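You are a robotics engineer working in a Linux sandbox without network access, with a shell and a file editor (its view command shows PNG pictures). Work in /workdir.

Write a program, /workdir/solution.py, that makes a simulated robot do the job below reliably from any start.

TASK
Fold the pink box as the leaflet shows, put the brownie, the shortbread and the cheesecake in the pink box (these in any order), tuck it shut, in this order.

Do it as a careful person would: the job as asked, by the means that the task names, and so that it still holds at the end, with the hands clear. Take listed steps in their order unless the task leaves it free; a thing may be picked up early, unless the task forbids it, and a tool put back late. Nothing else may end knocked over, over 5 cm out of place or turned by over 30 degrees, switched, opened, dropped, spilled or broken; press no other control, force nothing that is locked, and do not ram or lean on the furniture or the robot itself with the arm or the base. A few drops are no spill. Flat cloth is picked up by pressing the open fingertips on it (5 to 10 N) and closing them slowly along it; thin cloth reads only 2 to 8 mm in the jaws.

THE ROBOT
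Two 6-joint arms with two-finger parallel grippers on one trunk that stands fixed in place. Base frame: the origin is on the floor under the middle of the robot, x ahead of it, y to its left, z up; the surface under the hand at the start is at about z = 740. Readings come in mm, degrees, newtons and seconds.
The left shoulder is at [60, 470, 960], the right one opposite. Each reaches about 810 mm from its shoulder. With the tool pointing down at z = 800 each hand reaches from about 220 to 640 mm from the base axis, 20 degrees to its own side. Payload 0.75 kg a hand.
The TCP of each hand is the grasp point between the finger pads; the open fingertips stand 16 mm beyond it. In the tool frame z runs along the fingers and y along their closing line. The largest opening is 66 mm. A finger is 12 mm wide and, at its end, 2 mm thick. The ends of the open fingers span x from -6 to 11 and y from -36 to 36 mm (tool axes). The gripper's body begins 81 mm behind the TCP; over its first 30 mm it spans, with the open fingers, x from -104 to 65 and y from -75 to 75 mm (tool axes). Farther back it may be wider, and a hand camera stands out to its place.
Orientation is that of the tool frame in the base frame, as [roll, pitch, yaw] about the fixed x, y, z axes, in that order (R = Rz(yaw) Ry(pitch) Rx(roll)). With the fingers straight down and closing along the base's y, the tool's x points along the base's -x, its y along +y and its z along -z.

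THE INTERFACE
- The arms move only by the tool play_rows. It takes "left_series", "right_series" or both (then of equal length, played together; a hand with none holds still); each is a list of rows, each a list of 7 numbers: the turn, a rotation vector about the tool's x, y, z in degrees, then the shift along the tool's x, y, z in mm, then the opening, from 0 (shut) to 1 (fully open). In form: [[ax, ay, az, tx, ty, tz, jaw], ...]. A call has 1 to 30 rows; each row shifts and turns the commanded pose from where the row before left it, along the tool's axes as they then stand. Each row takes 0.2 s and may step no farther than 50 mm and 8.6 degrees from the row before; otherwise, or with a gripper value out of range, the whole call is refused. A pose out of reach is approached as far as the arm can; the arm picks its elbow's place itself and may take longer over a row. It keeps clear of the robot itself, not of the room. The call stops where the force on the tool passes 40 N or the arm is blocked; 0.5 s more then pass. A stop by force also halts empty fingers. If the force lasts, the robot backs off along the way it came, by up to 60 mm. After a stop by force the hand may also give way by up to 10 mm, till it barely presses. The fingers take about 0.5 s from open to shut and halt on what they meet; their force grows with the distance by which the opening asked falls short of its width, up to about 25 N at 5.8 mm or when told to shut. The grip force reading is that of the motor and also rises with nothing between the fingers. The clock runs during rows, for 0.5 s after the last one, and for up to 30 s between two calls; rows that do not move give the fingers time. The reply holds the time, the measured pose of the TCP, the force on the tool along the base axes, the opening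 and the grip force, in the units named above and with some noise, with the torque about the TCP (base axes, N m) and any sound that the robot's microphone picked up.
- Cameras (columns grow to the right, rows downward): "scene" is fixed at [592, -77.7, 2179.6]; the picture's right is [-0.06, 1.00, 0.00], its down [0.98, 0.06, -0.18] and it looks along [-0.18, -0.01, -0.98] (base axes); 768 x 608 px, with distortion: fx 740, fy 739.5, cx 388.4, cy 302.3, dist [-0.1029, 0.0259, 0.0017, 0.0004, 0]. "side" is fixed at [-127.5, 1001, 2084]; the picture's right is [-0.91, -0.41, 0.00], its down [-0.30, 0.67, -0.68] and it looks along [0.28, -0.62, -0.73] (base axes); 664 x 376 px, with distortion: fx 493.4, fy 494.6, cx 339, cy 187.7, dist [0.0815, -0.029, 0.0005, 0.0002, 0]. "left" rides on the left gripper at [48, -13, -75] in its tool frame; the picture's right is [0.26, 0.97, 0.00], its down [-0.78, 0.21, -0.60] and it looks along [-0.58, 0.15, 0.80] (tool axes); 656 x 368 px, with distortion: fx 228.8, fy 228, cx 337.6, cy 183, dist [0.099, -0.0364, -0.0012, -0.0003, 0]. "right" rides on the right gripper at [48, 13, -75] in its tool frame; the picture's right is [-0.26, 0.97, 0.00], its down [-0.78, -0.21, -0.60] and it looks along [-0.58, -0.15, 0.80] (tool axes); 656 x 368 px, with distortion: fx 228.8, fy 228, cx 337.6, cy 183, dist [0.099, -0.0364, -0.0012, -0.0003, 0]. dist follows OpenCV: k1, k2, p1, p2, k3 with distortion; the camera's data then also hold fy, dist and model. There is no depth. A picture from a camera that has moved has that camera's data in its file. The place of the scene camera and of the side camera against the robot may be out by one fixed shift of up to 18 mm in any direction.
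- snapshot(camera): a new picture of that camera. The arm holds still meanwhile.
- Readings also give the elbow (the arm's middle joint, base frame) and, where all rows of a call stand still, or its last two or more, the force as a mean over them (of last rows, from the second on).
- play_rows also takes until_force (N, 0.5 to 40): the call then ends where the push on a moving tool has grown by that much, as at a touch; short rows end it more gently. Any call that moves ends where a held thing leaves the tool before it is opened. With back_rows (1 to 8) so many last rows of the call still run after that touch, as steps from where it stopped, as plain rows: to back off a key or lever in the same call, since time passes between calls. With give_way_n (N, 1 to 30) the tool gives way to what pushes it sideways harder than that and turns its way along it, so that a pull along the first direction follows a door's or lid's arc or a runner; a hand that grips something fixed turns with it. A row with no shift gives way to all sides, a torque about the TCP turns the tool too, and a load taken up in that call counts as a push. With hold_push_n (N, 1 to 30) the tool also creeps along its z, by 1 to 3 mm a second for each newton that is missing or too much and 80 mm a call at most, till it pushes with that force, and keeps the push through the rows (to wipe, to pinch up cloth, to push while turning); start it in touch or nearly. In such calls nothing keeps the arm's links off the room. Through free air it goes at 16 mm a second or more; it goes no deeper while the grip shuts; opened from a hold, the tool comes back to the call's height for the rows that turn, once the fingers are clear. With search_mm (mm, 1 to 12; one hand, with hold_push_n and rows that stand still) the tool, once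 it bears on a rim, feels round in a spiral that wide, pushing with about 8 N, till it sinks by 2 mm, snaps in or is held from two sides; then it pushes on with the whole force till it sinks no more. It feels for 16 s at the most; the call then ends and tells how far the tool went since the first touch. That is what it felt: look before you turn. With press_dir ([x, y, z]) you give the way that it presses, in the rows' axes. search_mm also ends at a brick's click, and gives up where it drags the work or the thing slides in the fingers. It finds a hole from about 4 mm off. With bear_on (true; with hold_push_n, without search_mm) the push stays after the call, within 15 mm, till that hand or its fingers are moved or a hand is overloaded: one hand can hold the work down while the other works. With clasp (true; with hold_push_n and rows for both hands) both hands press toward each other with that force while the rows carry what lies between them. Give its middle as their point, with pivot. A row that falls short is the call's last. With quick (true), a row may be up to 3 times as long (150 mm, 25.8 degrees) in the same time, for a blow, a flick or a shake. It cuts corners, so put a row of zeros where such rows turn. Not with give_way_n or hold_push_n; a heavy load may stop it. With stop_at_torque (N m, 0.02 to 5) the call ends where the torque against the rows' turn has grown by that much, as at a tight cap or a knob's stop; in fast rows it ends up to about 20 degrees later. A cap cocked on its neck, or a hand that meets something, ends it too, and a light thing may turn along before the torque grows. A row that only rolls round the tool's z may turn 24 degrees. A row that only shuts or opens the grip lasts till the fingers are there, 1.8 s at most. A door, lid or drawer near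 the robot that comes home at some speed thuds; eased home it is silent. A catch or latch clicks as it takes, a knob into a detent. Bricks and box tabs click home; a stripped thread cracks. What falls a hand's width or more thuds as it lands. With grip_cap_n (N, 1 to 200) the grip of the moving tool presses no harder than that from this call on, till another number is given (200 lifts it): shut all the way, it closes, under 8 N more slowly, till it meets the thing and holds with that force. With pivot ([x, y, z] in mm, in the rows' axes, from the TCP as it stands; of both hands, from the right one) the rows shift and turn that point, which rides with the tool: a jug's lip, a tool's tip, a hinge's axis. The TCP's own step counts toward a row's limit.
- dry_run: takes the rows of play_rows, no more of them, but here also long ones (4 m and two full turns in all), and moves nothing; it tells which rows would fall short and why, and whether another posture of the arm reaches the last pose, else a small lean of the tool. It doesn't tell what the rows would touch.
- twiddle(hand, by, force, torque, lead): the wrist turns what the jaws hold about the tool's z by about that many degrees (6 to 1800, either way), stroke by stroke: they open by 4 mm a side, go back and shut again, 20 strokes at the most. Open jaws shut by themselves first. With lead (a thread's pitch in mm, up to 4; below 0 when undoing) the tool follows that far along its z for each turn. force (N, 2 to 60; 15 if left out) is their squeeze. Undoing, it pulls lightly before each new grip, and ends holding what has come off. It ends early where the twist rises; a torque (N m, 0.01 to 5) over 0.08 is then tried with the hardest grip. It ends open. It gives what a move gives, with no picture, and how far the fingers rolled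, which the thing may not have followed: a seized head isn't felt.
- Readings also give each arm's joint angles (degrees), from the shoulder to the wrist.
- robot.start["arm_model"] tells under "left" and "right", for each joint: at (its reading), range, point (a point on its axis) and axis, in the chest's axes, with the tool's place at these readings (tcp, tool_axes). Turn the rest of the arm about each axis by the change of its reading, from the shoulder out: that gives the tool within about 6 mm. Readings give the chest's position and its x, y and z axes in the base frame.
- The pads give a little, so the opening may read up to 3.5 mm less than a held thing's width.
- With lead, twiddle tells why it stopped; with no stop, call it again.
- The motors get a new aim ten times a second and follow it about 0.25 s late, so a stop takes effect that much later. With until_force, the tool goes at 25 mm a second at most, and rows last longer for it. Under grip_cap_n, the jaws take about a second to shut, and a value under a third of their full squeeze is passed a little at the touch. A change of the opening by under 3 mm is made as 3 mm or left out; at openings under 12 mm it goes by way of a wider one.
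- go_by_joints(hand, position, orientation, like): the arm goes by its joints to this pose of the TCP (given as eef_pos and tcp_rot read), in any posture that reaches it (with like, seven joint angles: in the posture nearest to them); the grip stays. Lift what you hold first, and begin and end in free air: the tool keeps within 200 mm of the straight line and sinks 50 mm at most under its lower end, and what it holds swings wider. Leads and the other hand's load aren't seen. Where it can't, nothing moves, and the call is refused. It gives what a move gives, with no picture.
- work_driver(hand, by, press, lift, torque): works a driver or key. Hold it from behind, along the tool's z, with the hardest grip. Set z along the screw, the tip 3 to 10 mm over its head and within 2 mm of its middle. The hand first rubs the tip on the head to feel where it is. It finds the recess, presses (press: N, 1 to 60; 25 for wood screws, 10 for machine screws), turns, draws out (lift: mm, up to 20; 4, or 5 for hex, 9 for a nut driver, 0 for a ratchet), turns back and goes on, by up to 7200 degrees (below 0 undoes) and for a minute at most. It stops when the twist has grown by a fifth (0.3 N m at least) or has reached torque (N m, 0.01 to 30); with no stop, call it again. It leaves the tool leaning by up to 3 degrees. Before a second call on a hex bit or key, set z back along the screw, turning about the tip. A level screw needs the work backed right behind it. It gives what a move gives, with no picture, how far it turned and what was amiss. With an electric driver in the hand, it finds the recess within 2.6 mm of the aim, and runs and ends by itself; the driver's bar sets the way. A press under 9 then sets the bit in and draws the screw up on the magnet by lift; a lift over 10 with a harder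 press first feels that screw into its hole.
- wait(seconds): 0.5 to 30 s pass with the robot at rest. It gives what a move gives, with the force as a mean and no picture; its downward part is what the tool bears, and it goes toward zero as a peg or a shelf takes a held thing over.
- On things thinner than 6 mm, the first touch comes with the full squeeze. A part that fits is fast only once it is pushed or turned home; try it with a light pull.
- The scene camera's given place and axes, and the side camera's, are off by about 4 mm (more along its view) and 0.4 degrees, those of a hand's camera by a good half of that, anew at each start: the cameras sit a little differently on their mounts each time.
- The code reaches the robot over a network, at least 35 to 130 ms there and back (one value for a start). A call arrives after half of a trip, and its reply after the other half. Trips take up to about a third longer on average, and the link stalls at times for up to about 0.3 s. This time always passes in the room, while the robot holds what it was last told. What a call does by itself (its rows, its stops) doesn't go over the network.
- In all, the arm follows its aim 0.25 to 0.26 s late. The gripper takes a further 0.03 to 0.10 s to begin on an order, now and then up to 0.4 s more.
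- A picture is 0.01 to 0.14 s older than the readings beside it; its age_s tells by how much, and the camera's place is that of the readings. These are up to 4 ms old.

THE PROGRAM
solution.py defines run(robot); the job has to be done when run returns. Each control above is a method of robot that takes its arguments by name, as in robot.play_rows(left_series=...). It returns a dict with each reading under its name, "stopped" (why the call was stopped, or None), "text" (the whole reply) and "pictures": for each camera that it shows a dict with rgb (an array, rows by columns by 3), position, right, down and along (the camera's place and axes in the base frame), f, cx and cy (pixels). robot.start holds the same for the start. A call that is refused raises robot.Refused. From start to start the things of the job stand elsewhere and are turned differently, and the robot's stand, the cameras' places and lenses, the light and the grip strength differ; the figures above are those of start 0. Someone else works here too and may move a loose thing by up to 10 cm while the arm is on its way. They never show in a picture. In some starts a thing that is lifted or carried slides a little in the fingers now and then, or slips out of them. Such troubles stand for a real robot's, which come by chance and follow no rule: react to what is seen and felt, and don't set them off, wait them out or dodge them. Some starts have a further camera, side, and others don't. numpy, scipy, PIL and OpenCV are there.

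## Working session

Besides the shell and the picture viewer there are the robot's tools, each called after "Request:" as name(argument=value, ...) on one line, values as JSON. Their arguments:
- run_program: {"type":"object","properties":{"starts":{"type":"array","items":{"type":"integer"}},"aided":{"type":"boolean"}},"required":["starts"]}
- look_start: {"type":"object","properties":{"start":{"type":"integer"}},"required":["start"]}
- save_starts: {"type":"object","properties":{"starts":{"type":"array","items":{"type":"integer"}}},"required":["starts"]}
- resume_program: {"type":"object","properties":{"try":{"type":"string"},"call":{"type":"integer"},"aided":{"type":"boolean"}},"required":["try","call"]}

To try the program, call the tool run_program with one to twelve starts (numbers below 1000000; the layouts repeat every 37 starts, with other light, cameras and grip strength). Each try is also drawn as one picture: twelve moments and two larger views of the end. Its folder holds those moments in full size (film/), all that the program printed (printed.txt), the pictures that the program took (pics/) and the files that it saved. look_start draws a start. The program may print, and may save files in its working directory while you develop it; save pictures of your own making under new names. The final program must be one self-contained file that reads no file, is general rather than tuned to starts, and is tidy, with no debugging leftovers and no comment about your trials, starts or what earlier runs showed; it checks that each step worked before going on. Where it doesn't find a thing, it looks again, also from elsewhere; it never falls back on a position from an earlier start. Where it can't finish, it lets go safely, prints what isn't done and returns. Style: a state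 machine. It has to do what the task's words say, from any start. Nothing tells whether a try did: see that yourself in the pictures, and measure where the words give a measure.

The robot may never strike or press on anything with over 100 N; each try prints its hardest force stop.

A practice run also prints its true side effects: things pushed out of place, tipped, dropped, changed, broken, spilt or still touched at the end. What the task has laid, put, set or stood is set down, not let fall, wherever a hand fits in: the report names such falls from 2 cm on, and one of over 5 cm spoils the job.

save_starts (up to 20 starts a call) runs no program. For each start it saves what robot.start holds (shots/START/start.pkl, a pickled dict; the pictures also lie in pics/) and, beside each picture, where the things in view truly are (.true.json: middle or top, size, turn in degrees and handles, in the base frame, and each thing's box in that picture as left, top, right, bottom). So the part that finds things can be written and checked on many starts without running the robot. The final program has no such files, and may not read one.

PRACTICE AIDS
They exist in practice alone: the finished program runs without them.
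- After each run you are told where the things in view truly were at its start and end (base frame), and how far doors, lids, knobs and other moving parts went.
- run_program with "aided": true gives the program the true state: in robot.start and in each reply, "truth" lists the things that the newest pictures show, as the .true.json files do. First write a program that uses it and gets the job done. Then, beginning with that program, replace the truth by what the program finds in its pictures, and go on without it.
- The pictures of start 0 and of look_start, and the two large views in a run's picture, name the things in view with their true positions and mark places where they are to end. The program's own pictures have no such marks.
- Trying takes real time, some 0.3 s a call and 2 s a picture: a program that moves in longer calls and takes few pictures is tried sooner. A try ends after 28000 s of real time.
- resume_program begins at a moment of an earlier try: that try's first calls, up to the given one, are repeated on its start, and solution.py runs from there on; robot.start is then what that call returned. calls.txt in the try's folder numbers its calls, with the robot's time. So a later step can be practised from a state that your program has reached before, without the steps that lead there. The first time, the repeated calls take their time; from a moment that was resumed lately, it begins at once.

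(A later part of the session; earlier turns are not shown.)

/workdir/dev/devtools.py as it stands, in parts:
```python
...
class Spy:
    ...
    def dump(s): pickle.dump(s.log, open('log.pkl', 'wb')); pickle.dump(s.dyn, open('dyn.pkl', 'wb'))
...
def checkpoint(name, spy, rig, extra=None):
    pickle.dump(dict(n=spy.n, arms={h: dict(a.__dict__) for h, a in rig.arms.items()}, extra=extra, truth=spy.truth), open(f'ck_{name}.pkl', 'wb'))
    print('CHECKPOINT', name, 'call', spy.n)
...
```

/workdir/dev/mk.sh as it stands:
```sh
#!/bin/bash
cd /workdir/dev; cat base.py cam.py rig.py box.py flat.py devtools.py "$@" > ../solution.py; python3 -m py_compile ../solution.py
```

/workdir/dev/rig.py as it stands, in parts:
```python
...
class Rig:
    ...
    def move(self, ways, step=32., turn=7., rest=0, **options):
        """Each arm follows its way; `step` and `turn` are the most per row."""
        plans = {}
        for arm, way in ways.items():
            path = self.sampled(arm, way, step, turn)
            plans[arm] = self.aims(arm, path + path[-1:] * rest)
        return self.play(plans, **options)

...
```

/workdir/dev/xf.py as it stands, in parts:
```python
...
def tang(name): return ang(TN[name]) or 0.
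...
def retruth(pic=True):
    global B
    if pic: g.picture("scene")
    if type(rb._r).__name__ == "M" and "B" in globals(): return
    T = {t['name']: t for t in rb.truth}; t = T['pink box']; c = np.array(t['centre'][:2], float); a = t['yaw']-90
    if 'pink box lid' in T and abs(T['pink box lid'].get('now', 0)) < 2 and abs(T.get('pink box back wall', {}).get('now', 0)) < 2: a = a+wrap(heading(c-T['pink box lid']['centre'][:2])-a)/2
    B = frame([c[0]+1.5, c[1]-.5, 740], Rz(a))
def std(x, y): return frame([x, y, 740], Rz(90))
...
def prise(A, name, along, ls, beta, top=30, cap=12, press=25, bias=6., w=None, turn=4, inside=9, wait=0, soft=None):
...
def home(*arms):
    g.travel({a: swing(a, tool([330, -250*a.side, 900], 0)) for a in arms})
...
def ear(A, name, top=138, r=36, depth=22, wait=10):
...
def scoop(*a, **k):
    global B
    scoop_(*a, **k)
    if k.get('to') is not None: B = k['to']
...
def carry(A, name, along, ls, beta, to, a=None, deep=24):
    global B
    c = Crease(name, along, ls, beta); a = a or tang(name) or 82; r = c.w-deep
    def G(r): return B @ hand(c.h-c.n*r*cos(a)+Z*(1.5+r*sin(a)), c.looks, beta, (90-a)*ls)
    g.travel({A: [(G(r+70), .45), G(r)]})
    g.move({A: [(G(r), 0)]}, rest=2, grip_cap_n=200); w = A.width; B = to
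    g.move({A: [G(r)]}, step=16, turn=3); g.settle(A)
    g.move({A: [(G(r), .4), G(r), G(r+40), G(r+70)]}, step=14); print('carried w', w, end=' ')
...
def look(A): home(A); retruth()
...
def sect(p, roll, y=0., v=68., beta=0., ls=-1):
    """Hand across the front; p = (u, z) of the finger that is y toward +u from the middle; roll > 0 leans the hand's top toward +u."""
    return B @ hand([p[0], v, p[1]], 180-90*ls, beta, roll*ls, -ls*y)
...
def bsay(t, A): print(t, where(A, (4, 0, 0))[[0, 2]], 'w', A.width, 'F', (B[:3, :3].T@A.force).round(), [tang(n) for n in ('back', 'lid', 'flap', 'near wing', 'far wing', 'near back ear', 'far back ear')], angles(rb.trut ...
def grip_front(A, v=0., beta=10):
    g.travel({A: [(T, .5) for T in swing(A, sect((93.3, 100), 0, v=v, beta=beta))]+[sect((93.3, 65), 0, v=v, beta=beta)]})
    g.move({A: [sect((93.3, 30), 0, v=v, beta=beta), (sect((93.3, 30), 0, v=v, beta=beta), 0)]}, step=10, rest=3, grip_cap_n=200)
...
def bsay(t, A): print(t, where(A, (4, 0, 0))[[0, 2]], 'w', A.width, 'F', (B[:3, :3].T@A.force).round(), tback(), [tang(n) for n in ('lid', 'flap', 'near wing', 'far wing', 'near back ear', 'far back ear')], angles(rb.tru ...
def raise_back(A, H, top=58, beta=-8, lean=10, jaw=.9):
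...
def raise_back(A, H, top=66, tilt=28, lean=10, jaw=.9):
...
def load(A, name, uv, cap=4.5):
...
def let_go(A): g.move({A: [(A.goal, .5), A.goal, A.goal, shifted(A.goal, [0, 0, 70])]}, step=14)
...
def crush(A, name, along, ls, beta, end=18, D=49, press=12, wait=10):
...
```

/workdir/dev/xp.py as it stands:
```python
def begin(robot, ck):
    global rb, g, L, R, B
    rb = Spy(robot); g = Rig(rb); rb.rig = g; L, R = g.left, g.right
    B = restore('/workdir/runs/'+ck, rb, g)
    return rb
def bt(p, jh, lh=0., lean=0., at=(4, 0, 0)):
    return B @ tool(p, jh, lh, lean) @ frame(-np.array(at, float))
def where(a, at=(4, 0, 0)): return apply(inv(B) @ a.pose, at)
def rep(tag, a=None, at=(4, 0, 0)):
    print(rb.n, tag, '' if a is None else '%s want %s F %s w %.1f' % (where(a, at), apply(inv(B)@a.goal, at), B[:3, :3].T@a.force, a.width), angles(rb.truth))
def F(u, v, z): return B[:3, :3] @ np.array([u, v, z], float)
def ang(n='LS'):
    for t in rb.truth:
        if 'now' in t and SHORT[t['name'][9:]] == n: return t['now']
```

```bash
cd /workdir; ls runs | tail -20; ls runs/056_start23 runs/056_start23/pics | head -60; cat runs/056_start23/printed.txt | cut -c1-260; cat dev/f9.py dev/f10.py dev/f11.py
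```

```text
052_start23
053_start23
054_start23
055_start23
056_start23
057_start23
058_start23
059_start23
060_start23
061_start23
062_start23
063_start23
064_start23
065_start23
066_start23
067_start23
068_start23
069_start23
070_start23
071_start23
runs/056_start23:
calls.txt
ck_f.pkl
ck_w.pkl
film
film.png
pics
printed.txt
solution.py

runs/056_start23/pics:
345_scene.json
345_scene.png
354_scene.json
354_scene.png
362_scene.json
362_scene.png
371_scene.json
371_scene.png
380_scene.json
380_scene.png
388_scene.json
388_scene.png
397_scene.json
397_scene.png
406_scene.json
406_scene.png
415_scene.json
415_scene.png
423_scene.json
423_scene.png
433_scene.json
433_scene.png
carried w 1.8 22: w 49.0 (80.5, 30.0) F [ -0. -10.  25.]; 30: w 38.6 (80.5, 13.5) F [-2. -2. 26.]; far wing prise w 50.4 38.6 0.0 ang 13.5 F [-1.6 -1.9 25.6]
296 prised  FW=90 WT=80 LS=89 lb=64 rb=79 rf=90 LW=14 | [378, -35, 742] y179 t0
in w 44.2 a 13.5; shut w 7.8 a 42.0; top w 6.2 a 115.8; held w 6.2 a 116.7; 305 rest  FW=90 WT=80 LS=89 lb=64 rb=79 rf=90 LW=66 RW=1 | [383, -41, 741] y179 t0
in w 43.8 a 66.0; shut w 2.9 a 78.2; top w 3.5 a 133.0; held w 3.5 a 133.5; 314 rest  FW=90 WT=80 LS=89 lb=64 rb=79 rf=90 LW=79 RW=1 | [381, -47, 741] y180 t0
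316 fw  FW=90 WT=80 RS=89 lb=64 rb=79 rf=90 LW=79 RW=1 | [381, -47, 741] y180 t0
CHECKPOINT w call 316
22: w 44.6 (80.4, 28.0) F [-9.  8. 22.]; 30: w 43.5 (80.4, 36.3) F [-10.   5.  20.]; flap prise w 45.8 43.5 8.3 ang 36.3 F [-9.5  5.5 20.2]
322 prised  FW=90 WT=80 IW=99 lb=64 rb=79 rf=90 FL=13 LW=79 RW=1 | [382, -34, 742] y-180 t0
in w 44.2 a 13.3; shut w 3.8 a 61.8; top w 1.8 a 135.6; held w 1.8 a 135.8; 331 rest  FW=90 WT=80 IW=99 lb=64 rb=79 rf=90 FL=76 LW=79 RW=1 | [379, -47, 742] y-179 t0
in w 43.8 a 75.5; shut w 1.8 a 84.2; top w 1.8 a 138.9; held w 1.8 a 139.0; 340 rest  FW=90 WT=80 IW=99 lb=64 rb=79 rf=90 FL=83 LW=79 RW=1 | [372, -48, 742] y-178 t0
342 fl  FW=90 WT=80 RS=89 lb=64 rb=79 rf=90 FL=83 LW=79 RW=1 | [372, -48, 742] y-178 t0
CHECKPOINT f call 342
carried w 1.9 22: w 41.4 (80.3, 26.1) F [-1.  8. 18.]; 30: w 40.5 (80.3, 33.3) F [-1.  8. 15.]; near wing prise w 42.6 40.5 8.9 ang 33.3 F [-1.3  7.6 15.2]
357 prised  FW=90 WT=80 RS=89 lb=64 rb=79 rf=90 FL=83 LW=79 RW=11 | [456, 12, 742] y-178 t0
   !! 361 ['stopped in row 9 (right hand): the force on the tool passed its limit at 40 N (the readings are from after the stop); the commanded pose is now the measured one']
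   STOP stopped in row 9 (right hand): the force on the tool passed its limit at 40 N (the readings are from after the stop); the commanded pose is now the measured one []
in w 45.0 a 11.2; shut w 6.2 a 32.4;    !! 364 ['stopped in row 6 (right hand): the held thing left the tool; the commanded pose is now the measured one']
top w 0.0 a 13.6; held w 0.0 a 13.6; 367 rest  FW=90 WT=80 RS=89 lb=64 rb=79 rf=90 FL=82 LW=79 RW=14 | [474, 16, 742] y-176 t0
   !! 371 ['stopped in row 9 (right hand): the force on the tool passed its limit at 42 N (the readings are from after the stop); the commanded pose is now the measured one']
   STOP stopped in row 9 (right hand): the force on the tool passed its limit at 42 N (the readings are from after the stop); the commanded pose is now the measured one []
in w 44.0 a 13.6;    !! 372 ['stopped in row 4 (right hand): the force on the tool passed its limit at 40 N (the readings are from after the stop); the commanded pose is now the measured one']
   STOP stopped in row 4 (right hand): the force on the tool passed its limit at 40 N (the readings are from after the stop); the commanded pose is now the measured one []
shut w 7.0 a 40.3; Traceback (most recent call last):
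  File "<frozen runpy>", line 203, in _run_module_as_main
  File "<frozen runpy>", line 88, in _run_code
  File "solution.py", line 724, in run
    fold(R, 'near wing', (-225, -1, 0), (-225, -1, 0)); rep('nw')
    ~~~~^^^^^^^^^^^^^^^^^^^^^^^^^^^^^^^^^^^^^^^^^^^^^^
  File "solution.py", line 654, in fold
    scoop(A, name, *sc, a, rho=np.interp(a, (45, 75), (15, 5)), top=140, lag=lag, wait=10 if a > 40 else 2, to=to); look(A)
    ~~~~~^^^^^^^^^^^^^^^^^^^^^^^^^^^^^^^^^^^^^^^^^^^^^^^^^^^^^^^^^^^^^^^^^^^^^^^^^^^^^^^^^^^^^^^^^^^^^^^^^^^^^^^^^
  File "solution.py", line 609, in scoop
    scoop_(*a, **k)
    ~~~~~~^^^^^^^^^
  File "solution.py", line 629, in scoop_
    g.move({A: [G(a) for a in np.arange(phi, top, 5)]+[G(top)]}, step=10); say('top'); mv[0] = 1
    ~~~~~~^^^^^^^^^^^^^^^^^^^^^^^^^^^^^^^^^^^^^^^^^^^^^^^^^^^^^^^^^^^^^^^
  File "solution.py", line 297, in move
    plans[arm] = self.aims(arm, path + path[-1:] * rest)
                 ~~~~~~~~~^^^^^^^^^^^^^^^^^^^^^^^^^^^^^^
  File "solution.py", line 242, in aims
    raise Trouble('the %s arm cannot reach %s' % (arm.name, np.round(T[:3, 3])))
<run_path>.Trouble: the right arm cannot reach [ 421. -210.  770.]
def run(robot):
    global B
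    begin(robot, '036_start23/ck_a.pkl')
    retruth()
    carry(R, 'near side', -40, -1, 0, std(405, -140)); look(R)
    scoop(R, 'near side', -60, -1, 0, 82, rho=5, top=136, flat=152, to=std(380, -150)); look(R)
    scoop(R, 'far side', -40, 1, 0, 81, rho=5, top=136, flat=152, to=std(380, -225)); look(R)
    checkpoint('s', rb, g, B)
    for n in ('far back ear', 'near back ear', 'near front ear', 'far front ear'):
        ear(R, n, top=146); look(R)
    carry(R, 'near side', 0, -1, 0, std(360, -250)); look(R)
    checkpoint('c', rb, g, B)
    prise(R, 'inner', 0, -1, 0, w=48.9, top=44, wait=3, soft=6); look(R)
    checkpoint('a', rb, g, B); rb.dump()
def run(robot):
    global B
    begin(robot, '054_start23/ck_a.pkl')
    A = L; H = R
    P = lambda z, u=105: B@hand([u, -45, z], 270, 0, 54)
    g.move({L: [shifted(L.goal, [0, 0, 60])]}); home(L)
    g.move({H: [P(58), (P(51), 0, (0, 0, -34))]}, step=3, rest=8); fsay('press', H)
    for k in range(5): g.take(rb.wait(seconds=6)); fsay('held', H)
    print(g.reply['text'], list(g.reply))
    g.move({H: [(P(54), 0), P(62), P(75)]}, step=4, rest=8); fsay('off', H)
    checkpoint('a', rb, g, B); rb.dump()
def run(robot):
    global B
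    begin(robot, '057_start23/ck_c.pkl')
    try:
        retruth()
        prise(R, 'near wing', -235, -1, 0, top=44, wait=6); look(R); rep('pr'); checkpoint('n', rb, g, B)
        fold(R, 'near wing', None, (-235, -1, 0)); rep('nw')
        carry(R, 'near side', -40, -1, 0, std(400, -30)); look(R)
        checkpoint('w', rb, g, B)
        grip_front(L)
        lift_lid(R)
        tip, S = push_lid(R, tang('back') or 12)
        g.take(rb.wait(seconds=10)); bsay('held', R)
        checkpoint('u', rb, g, B)
        g.move({R: [S(tip(b)) for b in np.arange(88, 20, -4)]+[S(tip(20)+(-35, 0))]}, step=14); bsay('rest', R)
        g.move({L: [(L.goal, .5), L.goal, shifted(L.goal, [0, 0, 60])]}, step=14); g.picture('scene'); bsay('free', R)
        checkpoint('a', rb, g, B)
    finally: rb.dump()
```

View /workdir/start0/pics/000_scene.png

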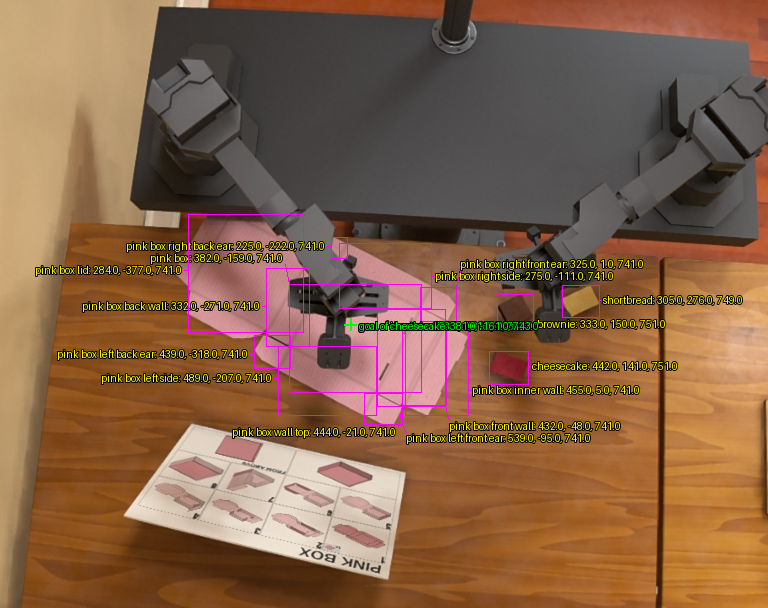

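```bash
cd /workdir/dev; cat > f20.py <<'EOF'
def run(robot):
    global B
    begin(robot, '056_start23/ck_w.pkl')
    try:
        retruth()
        crush(R, 'far wing', -245, 1, 0, 22); look(R)
        prise(R, 'flap', 0, 1, 0, top=44, wait=6); look(R)
        scoop(R, 'flap', 0, 1, 0, tang('flap') or 24, top=110); look(R); rep('flap')
        checkpoint('a', rb, g, B)
        carry(R, 'near side', -40, -1, 0, std(445, 0)); look(R)
        prise(R, 'near wing', -235, -1, 0, top=44, wait=6); look(R)
        scoop(R, 'near wing', -235, -1, 0, tang('near wing') or 24, top=138, wait=3); look(R)
        carry(R, 'near side', -40, -1, 0, std(400, -15)); look(R)
        crush(R, 'near wing', -245, -1, 0, 22); look(R)
        checkpoint('b', rb, g, B)
        for n, v in (('near', -45), ('far', 25)):
            grip_front(L, v=v); ear(R, n+' back ear', top=154, r=44, depth=18); look(R); let_go(L)
        grip_front(L); checkpoint('e', rb, g, B)
        raise_back(R)
        B = std(370, 50); g.move({L: [sect((93.3, 30), 0, v=0, beta=10)]}, step=14)
        let_go(L); home(L); retruth(); bsay('free', R)
        checkpoint('l', rb, g, B)
        load(L, 'cheesecake', (-42, -36), 4); load(L, 'shortbread', (-42, 36), 4); load(L, 'brownie', (23, 0), 4)
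        home(L); retruth(); bsay('loaded', R)
        checkpoint('k', rb, g, B)
    finally: rb.dump()
EOF
cd ..; dev/mk.sh xp.py xf.py f20.py; python3 dev/mock.py
```

```text
# near back ear (1, 0) 19.855289056098794
# far back ear (1, 8) 6.223543028375883Traceback (most recent call last):
  File "/workdir/dev/mock.py", line 30, in <module>
    with contextlib.redirect_stdout(f): runpy.run_path('/workdir/solution.py')['run'](M())
                                        ~~~~~~~~~~~~~~~~~~~~~~~~~~~~~~~~~~~~~~~~~~~~~^^^^^
  File "/workdir/solution.py", line 856, in run
    raise_back(R)
    ~~~~~~~~~~^^^
  File "/workdir/solution.py", line 808, in raise_back
    g.travel({A: [(T, .45) for T in swing(A, G(0, 80))]+[G(0, 40)]})
    ~~~~~~~~^^^^^^^^^^^^^^^^^^^^^^^^^^^^^^^^^^^^^^^^^^^^^^^^^^^^^^^^
  File "/workdir/solution.py", line 302, in travel
    done = self.move(ways, **options)
  File "/workdir/solution.py", line 297, in move
    plans[arm] = self.aims(arm, path + path[-1:] * rest)
                 ~~~~~~~~~^^^^^^^^^^^^^^^^^^^^^^^^^^^^^^
  File "/workdir/solution.py", line 242, in aims
    raise Trouble('the %s arm cannot reach %s' % (arm.name, np.round(T[:3, 3])))
<run_path>.Trouble: the right arm cannot reach [ 218. -267.  749.]
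```

Request:
resume_program(try="056_start23", call=316, aided=true)

```text
start 23: the program ran to its end; ended at 1262 s after 146 calls; force stops 2, the hardest at 42 N; side effects: none; picture: runs/072_start23/film.png
truly, at the start (base frame, mm): pink box middle [396.0, -62.0, 741.0], turned 178.0 degrees; brownie middle [436.0, 206.0, 751.0], turned -148.0 degrees; pink box inside top [396.0, -64.0, 743.0], turned 178.0 degrees; shortbread middle [308.0, 267.0, 749.0], turned -5.0 degrees; cheesecake middle [529.0, 270.0, 751.0], turned 179.0 degrees; pink box right side middle [279.0, -57.0, 741.0], turned to 0.0 degrees (shut 90.0, open 0.0); pink box front wall middle [401.0, 60.0, 741.0], turned to -0.0 degrees (shut 90.0, open 0.0); pink box back wall middle [391.0, -184.0, 741.0], turned to -0.0 degrees (shut 90.0, open 0.0); pink box right front ear middle [284.0, 65.0, 741.0], turned to -0.0 degrees (shut 90.0, open 0.0); pink box right back ear middle [274.0, -179.0, 741.0], turned to 0.0 degrees (shut 90.0, open 0.0); pink box wall top middle [402.0, 89.0, 741.0], turned to -0.0 degrees (shut 90.0, open 0.0); pink box left side middle [513.0, -67.0, 741.0], turned to 0.0 degrees (shut 90.0, open 0.0); pink box inner wall middle [404.0, 117.0, 741.0], turned to 0.0 degrees (shut 90.0, open 0.0); pink box left front ear middle [518.0, 55.0, 741.0], turned to -0.0 degrees (shut 90.0, open 0.0); pink box left back ear middle [508.0, -189.0, 741.0], turned to 0.0 degrees (shut 90.0, open 0.0); pink box lid middle [386.0, -301.0, 741.0], turned to 0.0 degrees (shut 90.0, open 0.0)
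truly, at the end (base frame, mm): pink box middle [371.0, 47.0, 741.0], turned -179.0 degrees; brownie middle [371.0, 74.0, 754.0], turned -89.0 degrees; pink box inside top [371.0, 45.0, 743.0], turned -179.0 degrees; shortbread middle [333.0, 11.0, 752.0], turned 0.0 degrees; cheesecake middle [406.0, 11.0, 754.0], turned -180.0 degrees; pink box lid flap middle [375.0, -279.0, 837.0], turned to -39.5 degrees (shut 90.0, open 0.0); pink box left lid wing middle [465.0, -171.0, 812.0], turned to 78.8 degrees (shut 90.0, open 0.0); pink box lid middle [374.0, -179.0, 793.0], turned to 26.1 degrees (shut 90.0, open 0.0); pink box wall top middle [370.0, 140.0, 794.0], turned to 71.9 degrees (shut 90.0, open 0.0); pink box right front ear middle [307.0, 139.0, 768.0], turned to 89.6 degrees (shut 90.0, open 0.0); pink box front wall middle [370.0, 143.0, 767.0], turned to 89.8 degrees (shut 90.0, open 0.0); pink box inner wall middle [370.0, 136.0, 769.0], turned to 106.9 degrees (shut 90.0, open 0.0); pink box right lid wing middle [282.0, -173.0, 812.0], turned to 77.0 degrees (shut 90.0, open 0.0); pink box left front ear middle [433.0, 141.0, 768.0], turned to 89.6 degrees (shut 90.0, open 0.0); pink box right side middle [279.0, 46.0, 767.0], turned to 88.9 degrees (shut 90.0, open 0.0); pink box back wall middle [372.0, -76.0, 744.0], turned to 4.9 degrees (shut 90.0, open 0.0)
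truly, parts that move: pink box right side turns from 90 (shut) to 0 (open) degrees: 0 at the start, 0 to 138.6 on the way, 88.9 at the end; pink box front wall turns from 90 (shut) to 0 (open) degrees: -0 at the start, -0.2 to 90.8 on the way, 89.8 at the end; pink box back wall turns from 90 (shut) to 0 (open) degrees: -0 at the start, -1.7 to 5.4 on the way, 4.9 at the end; pink box right front ear turns from 90 (shut) to 0 (open) degrees: -0 at the start, -6 to 138.8 on the way, 89.6 at the end; pink box right back ear turns from 90 (shut) to 0 (open) degrees: 0 at the start, -6.2 to 151.4 on the way, 90.1 at the end; pink box wall top turns from 90 (shut) to 0 (open) degrees: -0 at the start, -0 to 80.5 on the way, 71.9 at the end; pink box left side turns from 90 (shut) to 0 (open) degrees: 0 at the start, 0 to 138.2 on the way, 88.6 at the end; pink box inner wall turns from 90 (shut) to 0 (open) degrees: 0 at the start, 0 to 123.7 on the way, 106.9 at the end
 18.]; 44: w 40.0 (80.3, 47.7) F [-3. 12. 17.]; near wing prise w 46.1 39.8 11.4 ang 47.7 F [-1.3 10.6 15.6]
362 prised  FW=90 WT=80 RS=89 lb=64 rb=79 rf=90 LW=79 RW=24 | [452, 9, 742] y-178 t0
in w 43.8 a 24.2;    !! 367 ['stopped in row 6 (right hand): the held thing left the tool; the commanded pose is now the measured one']
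shut w 1.9 a 71.6; top w 1.9 a 136.1; held w 1.9 a 136.4; 372 rest  FW=90 WT=80 RS=89 lb=64 rb=79 rf=90 FL=1 LW=79 RW=77 | [450, 12, 741] y-178 t0
carried w 1.9 pin w 65.8 a 77.3 F [-0.  3. 14.]; down w 21.4 a 121.4 F [-5. 10. 16.]; held w 21.4 a 121.5 F [-3.  9. 16.]; 388 crushed  FW=90 WT=80 IW=99 lb=64 rb=79 rf=90 FL=1 LW=79 RW=77 | [408, -7, 742] y-177 t0
CHECKPOINT b call 390
# near back ear (1, 0) 20.73078196494725
78.8 88.8 yaw 93.0 w 1.8; 151.4 88.9 yaw 93.0 w 1.8; 397 rest  FW=90 WT=80 IW=100 LS=89 RS=89 lb=64 lf=90 rb=90 rf=90 RW=77 | [407, -7, 741] y-177 t0
# far back ear (1, 8) 5.16098932811112
64.6 88.8 yaw 93.0 w 1.9; 152.2 89.0 yaw 93.0 w 1.9; 407 rest  FW=90 WT=78 IW=102 LS=89 RS=89 lb=91 lf=90 rb=90 rf=90 LW=79 | [408, -8, 741] y-177 t0
CHECKPOINT e call 412
grip [-247.8   22.5] w 1.8 F [-1.  4.  2.] 0 [0.0, 0.7, 76.5, 0.0, 90.2, 0.0]  [408, -8, 741] y-177 t0;
lifted [-201.4  117.4] w 1.8 F [-7.  3.  0.] 36 [11.1, 0.7, 77.3, 0.0, 90.2, 0.0]  [408, -8, 745] y-177 t2;
rest [-219.3  133.6] w 33.0 F [-1.  0. -4.] 6 [-3.0, 0.0, 77.0, 0.0, 90.2, 90.7]  [408, -7, 741] y-177 t0;
under [-311.4   28.4] w 65.8 F [-12.   0.  10.] 4 [-5.3, 1.2, 77.0, 78.9, 0.0, 0.0]  [411, -3, 741] y-177 t0;
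up [-216.1  201.1] w 65.9 F [-5. -0.  2.] 15 [45.5, -39.5, 77.0, 78.9, 0.0, 0.0]  [413, 0, 741] y-177 t0;
up [-68.8 236.4] w 65.9 F [-5.  5. -1.] 35 [71.0, -85.0, 77.0, 78.9, 0.0, 0.0]  [414, 0, 741] y-176 t0;
held [-67.  236.5] w 65.9 F [-3.  1. -1.] 33 [71.2, -85.4, 77.0, 78.9, 0.0, 0.0]  [414, 0, 742] y-176 t0;
rest [-281.2  146.1] w 65.8 F [ 2. -2.  1.] 10 [27.0, -33.4, 77.0, 78.9, 0.0, 0.0]  [408, -7, 743] y-178 t1;
free [-345.   144.5] w 65.9 F [ 1. -1.  2.] 5.3 [25.1, -39.5, 77.0, 78.9, 0.0, 0.0]  [370, 51, 741] y-179 t0;
CHECKPOINT l call 431
cheesecake w 36.5 2.7; w 36.5; [-38.1 -33.8  14. ]
shortbread w 34.9 3.0; w 34.9; [-38.8  39.2  12. ]
brownie w 44.2 2.1;    !! 456 ['stopped in row 5 (left hand): the held thing left the tool; the commanded pose is now the measured one']
w 43.7; [23.5  0.1 14. ]
loaded [-341.9  142.4] w 65.9 F [-1.  0. -0.] 4.9 [26.1, -39.5, 77.0, 78.8, 0.0, 0.0]  [371, 47, 741] y-179 t0;
CHECKPOINT k call 462
```

```bash
cd /workdir; head -20 runs/072_start23/printed.txt | cut -c1-300; ls runs/072_start23/pics | tr '\n' ' '
```

```text
pin w 65.8 a 79.4 F [-0. -2. 18.]; down w 22.6 a 116.4 F [-0. -6.  8.]; held w 22.2 a 117.2 F [-0. -5. 10.]; 322 crushed  FW=90 WT=80 LS=89 lb=64 rb=79 rf=90 LW=79 RW=1 | [372, -43, 742] y176 t0
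   !! 327 ['stopped in row 2 (right hand): the force on the tool passed its limit at 42 N (the readings are from after the stop); the commanded pose is now the measured one']
   STOP stopped in row 2 (right hand): the force on the tool passed its limit at 42 N (the readings are from after the stop); the commanded pose is now the measured one []
20: w 39.4 (80.3, 0.4) F [-8. 14. 29.]; 28: w 39.4 (80.3, 0.4) F [-7. 10. 22.]; 36: w 39.5 (80.3, 0.4) F [-7.  9. 18.]; 44: w 39.8 (80.3, 0.4) F [-7.  7. 13.]; flap prise w 49.9 39.8 0.2 ang 0.4 F [-5.6  6.4 12.7]
333 prised  FW=90 WT=80 IW=99 lb=64 rb=79 rf=90 LW=79 RW=1 | [382, -39, 741] y177 t0
in w 45.4 a 0.5;    !! 338 ['stopped in row 2 (right hand): the force on the tool passed its limit at 40 N (the readings are from after the stop); the commanded pose is now the measured one']
   STOP stopped in row 2 (right hand): the force on the tool passed its limit at 40 N (the readings are from after the stop); the commanded pose is now the measured one []
shut w 0.0 a 0.5; top w 0.0 a 0.5; held w 0.0 a 0.5; 342 rest  FW=90 WT=80 IW=99 lb=64 rb=79 rf=90 LW=79 RW=1 | [382, -39, 741] y177 t0
344 flap  FW=90 WT=80 IW=99 lb=64 rb=79 rf=90 LW=79 RW=1 | [382, -39, 741] y177 t0
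CHECKPOINT a call 344
carried w 1.9 20: w 45.1 (80.3, 26.2) F [-1.  7. 16.]; 28: w 44.5 (80.3, 34.6) F [-3. 11. 18.]; 36: w 41.8 (80.3, 41.7) F [-3. 11. 18.]; 44: w 40.0 (80.3, 47.7) F [-3. 12. 17.]; near wing prise w 46.1 39.8 11.4 ang 47.7 F [-1.3 10.6 15.6]
362 prised  FW=90 WT=80 RS=89 lb=64 rb=79 rf=90 LW=79 RW=24 | [452, 9, 742] y-178 t0
in w 43.8 a 24.2;    !! 367 ['stopped in row 6 (right hand): the held thing left the tool; the commanded pose is now the measured one']
shut w 1.9 a 71.6; top w 1.9 a 136.1; held w 1.9 a 136.4; 372 rest  FW=90 WT=80 RS=89 lb=64 rb=79 rf=90 FL=1 LW=79 RW=77 | [450, 12, 741] y-178 t0
carried w 1.9 pin w 65.8 a 77.3 F [-0.  3. 14.]; down w 21.4 a 121.4 F [-5. 10. 16.]; held w 21.4 a 121.5 F [-3.  9. 16.]; 388 crushed  FW=90 WT=80 IW=99 lb=64 rb=79 rf=90 FL=1 LW=79 RW=77 | [408, -7, 742] y-177 t0
CHECKPOINT b call 390
# near back ear (1, 0) 20.73078196494725
78.8 88.8 yaw 93.0 w 1.8; 151.4 88.9 yaw 93.0 w 1.8; 397 rest  FW=90 WT=80 IW=100 LS=89 RS=89 lb=64 lf=90 rb=90 rf=90 RW=77 | [407, -7, 741] y-177 t0
# far back ear (1, 8) 5.16098932811112
64.6 88.8 yaw 93.0 w 1.9; 152.2 89.0 yaw 93.0 w 1.9; 407 rest  FW=90 WT=78 IW=102 LS=89 RS=89 lb=91 lf=90 rb=90 rf=90 LW=79 | [408, -8, 741] y-177 t0
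368_scene.json 368_scene.png 369_scene.json 369_scene.png 376_scene.json 376_scene.png 387_scene.json 387_scene.png 396_scene.json 396_scene.png 405_scene.json 405_scene.png 416_scene.json 416_scene.png 426_scene.json 426_scene.png 435_scene.json 435_scene.png 442_scene.json 442_scene.png 451_scene.json 451_scene.png 461_scene.json 461_scene.png 470_scene.json 470_scene.png 479_scene.json 479_scene.png 483_scene.json 483_scene.png 490_scene.json 490_scene.png 501_scene.json 501_scene.png 512_scene.json 512_scene.png 514_scene.json 514_scene.png 
```

View /workdir/runs/072_start23/film.png

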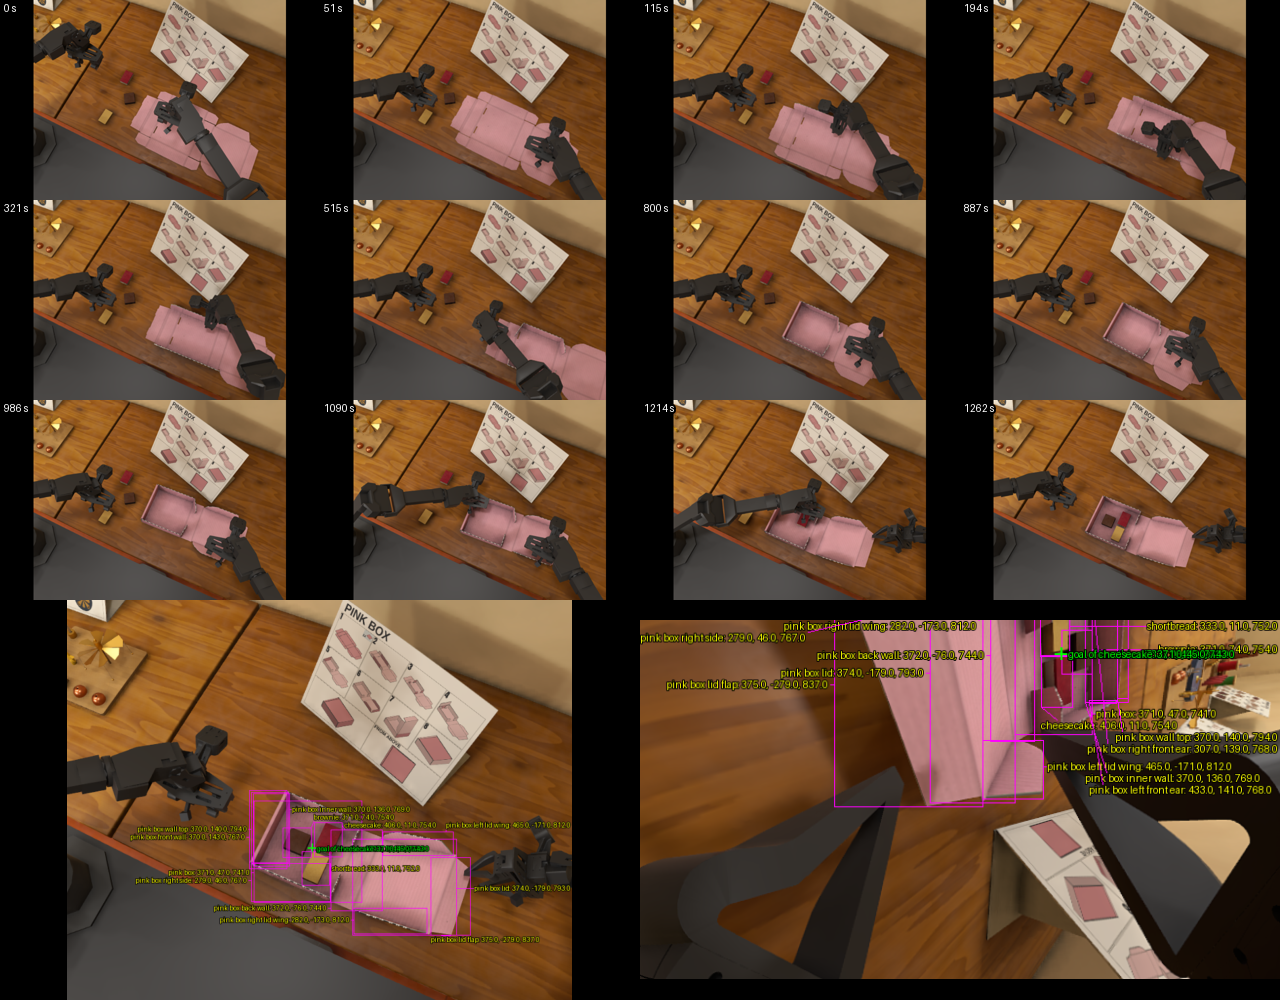

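```bash
cd /workdir/dev; cat > f20.py <<'EOF'
def run(robot):
    global B
    begin(robot, '056_start23/ck_w.pkl')
    try:
        retruth()
        crush(R, 'far wing', -245, 1, 0, 22, press=21); look(R)
        for k in range(3):
            prise(R, 'flap', 0, 1, 0, top=44, wait=6, press=21); look(R)
            if tang('flap') > 15: break
        scoop(R, 'flap', 0, 1, 0, tang('flap') or 24, top=110); look(R); rep('flap')
        checkpoint('a', rb, g, B)
        carry(R, 'near side', -40, -1, 0, std(445, 0)); look(R)
        for k in range(3):
            prise(R, 'near wing', -235, -1, 0, top=44, wait=6, press=21); look(R)
            if tang('near wing') > 15: break
        scoop(R, 'near wing', -235, -1, 0, tang('near wing') or 24, top=138, wait=3); look(R)
        carry(R, 'near side', -40, -1, 0, std(400, -15)); look(R)
        crush(R, 'near wing', -245, -1, 0, 22, press=21); look(R)
        checkpoint('b', rb, g, B)
        if min(tang('near wing'), tang('far wing')) < 86 or tang('flap') < 50: return
        for n, v in (('near', -45), ('far', 25)):
            grip_front(L, v=v); ear(R, n+' back ear', top=154, r=44, depth=18); look(R); let_go(L)
        grip_front(L); checkpoint('e', rb, g, B)
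        raise_back(R)
        B = std(370, 50); g.move({L: [sect((93.3, 30), 0, v=0, beta=10)]}, step=14)
        let_go(L); home(L); retruth(); bsay('free', R)
        checkpoint('l', rb, g, B)
        load(L, 'cheesecake', (-42, -36), 4); load(L, 'shortbread', (-42, 36), 4); load(L, 'brownie', (23, 0), 4)
        home(L); retruth(); bsay('loaded', R)
        checkpoint('k', rb, g, B)
    finally: rb.dump()
EOF
cd ..; dev/mk.sh xp.py xf.py f20.py; python3 dev/mock.py
```

```text
mock ok
```

Request:
resume_program(try="056_start23", call=316, aided=true)

```text
start 23: the program ran to its end; ended at 1286 s after 156 calls; force stops 1, the hardest at 40 N; side effects: none; picture: runs/073_start23/film.png
truly, at the start (base frame, mm): pink box middle [396.0, -62.0, 741.0], turned 178.0 degrees; brownie middle [436.0, 206.0, 751.0], turned -148.0 degrees; pink box inside top [396.0, -64.0, 743.0], turned 178.0 degrees; shortbread middle [308.0, 267.0, 749.0], turned -5.0 degrees; cheesecake middle [529.0, 270.0, 751.0], turned 179.0 degrees; pink box right side middle [279.0, -57.0, 741.0], turned to 0.0 degrees (shut 90.0, open 0.0); pink box front wall middle [401.0, 60.0, 741.0], turned to -0.0 degrees (shut 90.0, open 0.0); pink box back wall middle [391.0, -184.0, 741.0], turned to -0.0 degrees (shut 90.0, open 0.0); pink box right front ear middle [284.0, 65.0, 741.0], turned to -0.0 degrees (shut 90.0, open 0.0); pink box right back ear middle [274.0, -179.0, 741.0], turned to 0.0 degrees (shut 90.0, open 0.0); pink box wall top middle [402.0, 89.0, 741.0], turned to -0.0 degrees (shut 90.0, open 0.0); pink box left side middle [513.0, -67.0, 741.0], turned to 0.0 degrees (shut 90.0, open 0.0); pink box inner wall middle [404.0, 117.0, 741.0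], turned to 0.0 degrees (shut 90.0, open 0.0); pink box left front ear middle [518.0, 55.0, 741.0], turned to -0.0 degrees (shut 90.0, open 0.0); pink box left back ear middle [508.0, -189.0, 741.0], turned to 0.0 degrees (shut 90.0, open 0.0); pink box lid middle [386.0, -301.0, 741.0], turned to 0.0 degrees (shut 90.0, open 0.0)
truly, at the end (base frame, mm): pink box middle [367.0, 44.0, 741.0], turned -180.0 degrees; brownie middle [365.0, 68.0, 754.0], turned -90.0 degrees; pink box inside top [367.0, 43.0, 743.0], turned -180.0 degrees; shortbread middle [328.0, 7.0, 752.0], turned 0.0 degrees; cheesecake middle [399.0, 5.0, 754.0], turned 180.0 degrees; pink box lid flap middle [368.0, -269.0, 856.0], turned to -41.6 degrees (shut 90.0, open 0.0); pink box lid middle [368.0, -176.0, 802.0], turned to 33.0 degrees (shut 90.0, open 0.0); pink box left lid wing middle [454.0, -166.0, 820.0], turned to 91.6 degrees (shut 90.0, open 0.0); pink box wall top middle [366.0, 138.0, 793.0], turned to 74.2 degrees (shut 90.0, open 0.0); pink box front wall middle [366.0, 141.0, 767.0], turned to 89.7 degrees (shut 90.0, open 0.0); pink box right front ear middle [303.0, 137.0, 768.0], turned to 89.6 degrees (shut 90.0, open 0.0); pink box inner wall middle [366.0, 134.0, 769.0], turned to 104.7 degrees (shut 90.0, open 0.0); pink box right lid wing middle [280.0, -167.0, 820.0], turned to 89.3 degrees (shut 90.0, open 0.0); pink box left front ear middle [429.0, 138.0, 768.0], turned to 89.6 degrees (shut 90.0, open 0.0); pink box right side middle [275.0, 44.0, 767.0], turned to 88.8 degrees (shut 90.0, open 0.0); pink box back wall middle [367.0, -78.0, 744.0], turned to 4.6 degrees (shut 90.0, open 0.0)
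truly, parts that move: pink box right side turns from 90 (shut) to 0 (open) degrees: 0 at the start, 0 to 89.4 on the way, 88.8 at the end; pink box front wall turns from 90 (shut) to 0 (open) degrees: -0 at the start, -0 to 90.5 on the way, 89.7 at the end; pink box back wall turns from 90 (shut) to 0 (open) degrees: -0 at the start, -0.4 to 31.9 on the way, 4.6 at the end; pink box right front ear turns from 90 (shut) to 0 (open) degrees: -0 at the start, -0 to 89.6 on the way, 89.6 at the end; pink box right back ear turns from 90 (shut) to 0 (open) degrees: 0 at the start, 0 to 151 on the way, 89.8 at the end; pink box wall top turns from 90 (shut) to 0 (open) degrees: -0 at the start, -0 to 80.4 on the way, 74.2 at the end; pink box left side turns from 90 (shut) to 0 (open) degrees: 0 at the start, 0 to 88.8 on the way, 88.6 at the end; pink box inner wall turns from 90 (shut) to 0 (open) degrees: 0 at the start, 0 to 104.9 on the way, 104.7 at the end
: w 39.8 (80.2, 47.2) F [-2.  9. 12.]; near wing prise w 45.4 39.7 9.6 ang 47.3 F [ 0.6  5.  11.2]
371 prised  FW=90 WT=80 IW=99 RS=89 lb=64 rb=79 FL=64 LW=92 RW=24 | [455, 6, 742] y-179 t0
in w 43.8 a 23.9;    !! 376 ['stopped in row 6 (right hand): the held thing left the tool; the commanded pose is now the measured one']
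shut w 5.4 a 53.9; top w 1.9 a 137.0; held w 1.9 a 137.3; 381 rest  FW=90 WT=80 IW=99 RS=89 lb=64 rb=79 FL=64 LW=92 RW=78 | [452, 10, 741] y-178 t0
carried w 1.8 pin w 65.3 a 77.8 F [-1.  0. 19.]; down w 21.0 a 150.0 F [-4. 11. 23.]; held w 20.6 a 150.6 F [-3.  9. 22.]; 397 crushed  FW=90 WT=80 IW=99 RS=89 lb=64 rb=79 FL=64 LW=92 RW=90 | [401, -10, 742] y-179 t0
CHECKPOINT b call 399
# near back ear (1, 0) 20.215281672112823
79.7 88.9 yaw 91.0 w 1.9; 151.0 89.4 yaw 91.0 w 1.9; 406 rest  FW=90 WT=80 IW=101 LS=89 RS=89 lb=64 lf=90 rb=90 RW=90 | [402, -10, 741] y-179 t0
# far back ear (1, 8) 9.430723091916505
64.4 88.8 yaw 91.0 w 1.8; 152.1 88.6 yaw 91.0 w 1.9; 416 rest  FW=90 WT=78 IW=102 LS=89 RS=89 lb=91 lf=90 rb=90 LW=92 | [403, -10, 741] y-179 t0
CHECKPOINT e call 421
grip [-249.5   22.1] w 1.9 F [1. 1. 2.] -0.0 [0.0, 63.7, 89.2, 0.0, 89.9, 0.0]  [402, -8, 741] y-179 t0;
lifted [-203.1  120.8] w 1.9 F [-7.  4. -1.] 30.0 [11.0, 63.7, 89.8, 0.0, 89.9, 0.0]  [403, -10, 745] y-178 t2;
rest [-223.9  140.5] w 32.8 F [-0.  0. -3.] 7 [-2.6, 63.7, 89.3, 0.0, 89.9, 90.5]  [403, -8, 741] y-178 t0;
under [-311.7   28.2] w 65.9 F [-14.   2.  12.] 6 [-6.7, 1.5, 89.3, 91.6, 0.0, 90.5]  [406, -3, 741] y-178 t0;
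up [-217.6  196.6] w 65.9 F [-4. -2.  1.] 9 [50.9, -39.7, 89.3, 91.6, 0.0, 90.5]  [407, 1, 741] y-178 t0;
up [-67.  234.8] w 65.9 F [-5.  5. -0.] 32 [74.4, -86.1, 89.3, 91.6, 0.0, 90.5]  [408, 0, 741] y-178 t0;
held [-65.4 234.6] w 65.9 F [-4.  2. -0.] 32 [74.6, -86.6, 89.3, 91.6, 0.0, 90.5]  [408, 0, 742] y-178 t0;
rest [-283.9  145. ] w 65.9 F [ 0. -1.  2.] 4 [34.4, -41.7, 89.3, 91.6, 0.0, 90.5]  [406, -2, 741] y-179 t0;
free [-341.3  144. ] w 65.9 F [ 0. -1.  3.] 3.8 [34.2, -41.7, 89.3, 91.6, 0.0, 0.0]  [366, 47, 741] y-180 t0;
CHECKPOINT l call 440
cheesecake w 36.5 2.6; w 36.5; [-39.5 -31.5  14. ]
shortbread w 35.0 2.7; w 35.0; [-39.5  39.5  12. ]
   !! 465 ['stopped in row 7 (left hand): the held thing left the tool; the commanded pose is now the measured one']
brownie w 42.2 4.3; w 42.2; [21.5  2.5 14. ]
loaded [-339.1  141.2] w 65.9 F [ 0.  1. -0.] 4.6 [33.0, -41.6, 89.3, 91.6, 0.0, 0.0]  [367, 44, 741] y-180 t0;
CHECKPOINT k call 472
```

```bash
cd /workdir; head -16 runs/073_start23/printed.txt | cut -c1-260
```

```text
pin w 65.4 a 79.4 F [-0.  0. 20.]; down w 22.6 a 153.2 F [-1. -5.  8.]; held w 22.2 a 153.8 F [-0. -5. 10.]; 322 crushed  FW=90 WT=80 IW=99 LS=89 lb=64 rb=79 FL=1 LW=92 RW=1 | [379, -47, 742] y180 t0
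   !! 327 ['stopped in row 2 (right hand): the force on the tool passed its limit at 40 N (the readings are from after the stop); the commanded pose is now the measured one']
   STOP stopped in row 2 (right hand): the force on the tool passed its limit at 40 N (the readings are from after the stop); the commanded pose is now the measured one []
20: w 39.8 (80.3, 0.6) F [-7. 10. 22.]; 28: w 39.8 (80.3, 0.6) F [-8.  8. 18.]; 36: w 40.2 (80.3, 0.6) F [-7.  8. 14.]; 44: w 40.3 (80.3, 0.6) F [-7.  5. 12.]; flap prise w 50.2 40.3 0.0 ang 0.6 F [-6.3  4.5 11. ]
333 prised  FW=90 WT=80 IW=99 lb=64 lf=90 rb=79 FL=1 LW=92 RW=1 | [385, -42, 741] y-180 t0
20: w 41.0 (80.3, 24.3) F [-8.  6. 18.]; 28: w 40.6 (80.3, 31.9) F [-8.  4. 17.]; 36: w 40.2 (80.3, 39.9) F [-9.  3. 18.]; 44: w 39.8 (80.3, 47.8) F [-8.  2. 15.]; flap prise w 41.6 39.8 9.9 ang 47.9 F [-8.1  2.  14. ]
344 prised  FW=90 WT=80 IW=99 lb=64 lf=90 rb=79 FL=24 LW=92 RW=1 | [382, -29, 741] y-179 t0
in w 44.5 a 24.2; shut w 1.9 a 72.9; top w 1.9 a 109.2; held w 1.9 a 109.6; 353 rest  FW=90 WT=80 IW=99 lb=64 lf=90 rb=79 FL=64 LW=92 RW=1 | [369, -34, 742] y-177 t0
355 flap  FW=90 WT=80 IW=99 RS=89 lb=64 rb=79 FL=64 LW=92 RW=1 | [369, -34, 742] y-177 t0
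CHECKPOINT a call 355
carried w 1.8 20: w 42.6 (80.2, 24.8) F [-2.  9. 13.]; 28: w 40.5 (80.2, 31.6) F [-1.  8. 11.]; 36: w 40.3 (80.2, 39.2) F [-1.  9. 11.]; 44: w 39.8 (80.2, 47.2) F [-2.  9. 12.]; near wing prise w 45.4 39.7 9.6 ang 47.3 F [ 0.6  5.  11.2]
371 prised  FW=90 WT=80 IW=99 RS=89 lb=64 rb=79 FL=64 LW=92 RW=24 | [455, 6, 742] y-179 t0
in w 43.8 a 23.9;    !! 376 ['stopped in row 6 (right hand): the held thing left the tool; the commanded pose is now the measured one']
shut w 5.4 a 53.9; top w 1.9 a 137.0; held w 1.9 a 137.3; 381 rest  FW=90 WT=80 IW=99 RS=89 lb=64 rb=79 FL=64 LW=92 RW=78 | [452, 10, 741] y-178 t0
carried w 1.8 pin w 65.3 a 77.8 F [-1.  0. 19.]; down w 21.0 a 150.0 F [-4. 11. 23.]; held w 20.6 a 150.6 F [-3.  9. 22.]; 397 crushed  FW=90 WT=80 IW=99 RS=89 lb=64 rb=79 FL=64 LW=92 RW=90 | [401, -10, 742] y-179 t0
CHECKPOINT b call 399
```

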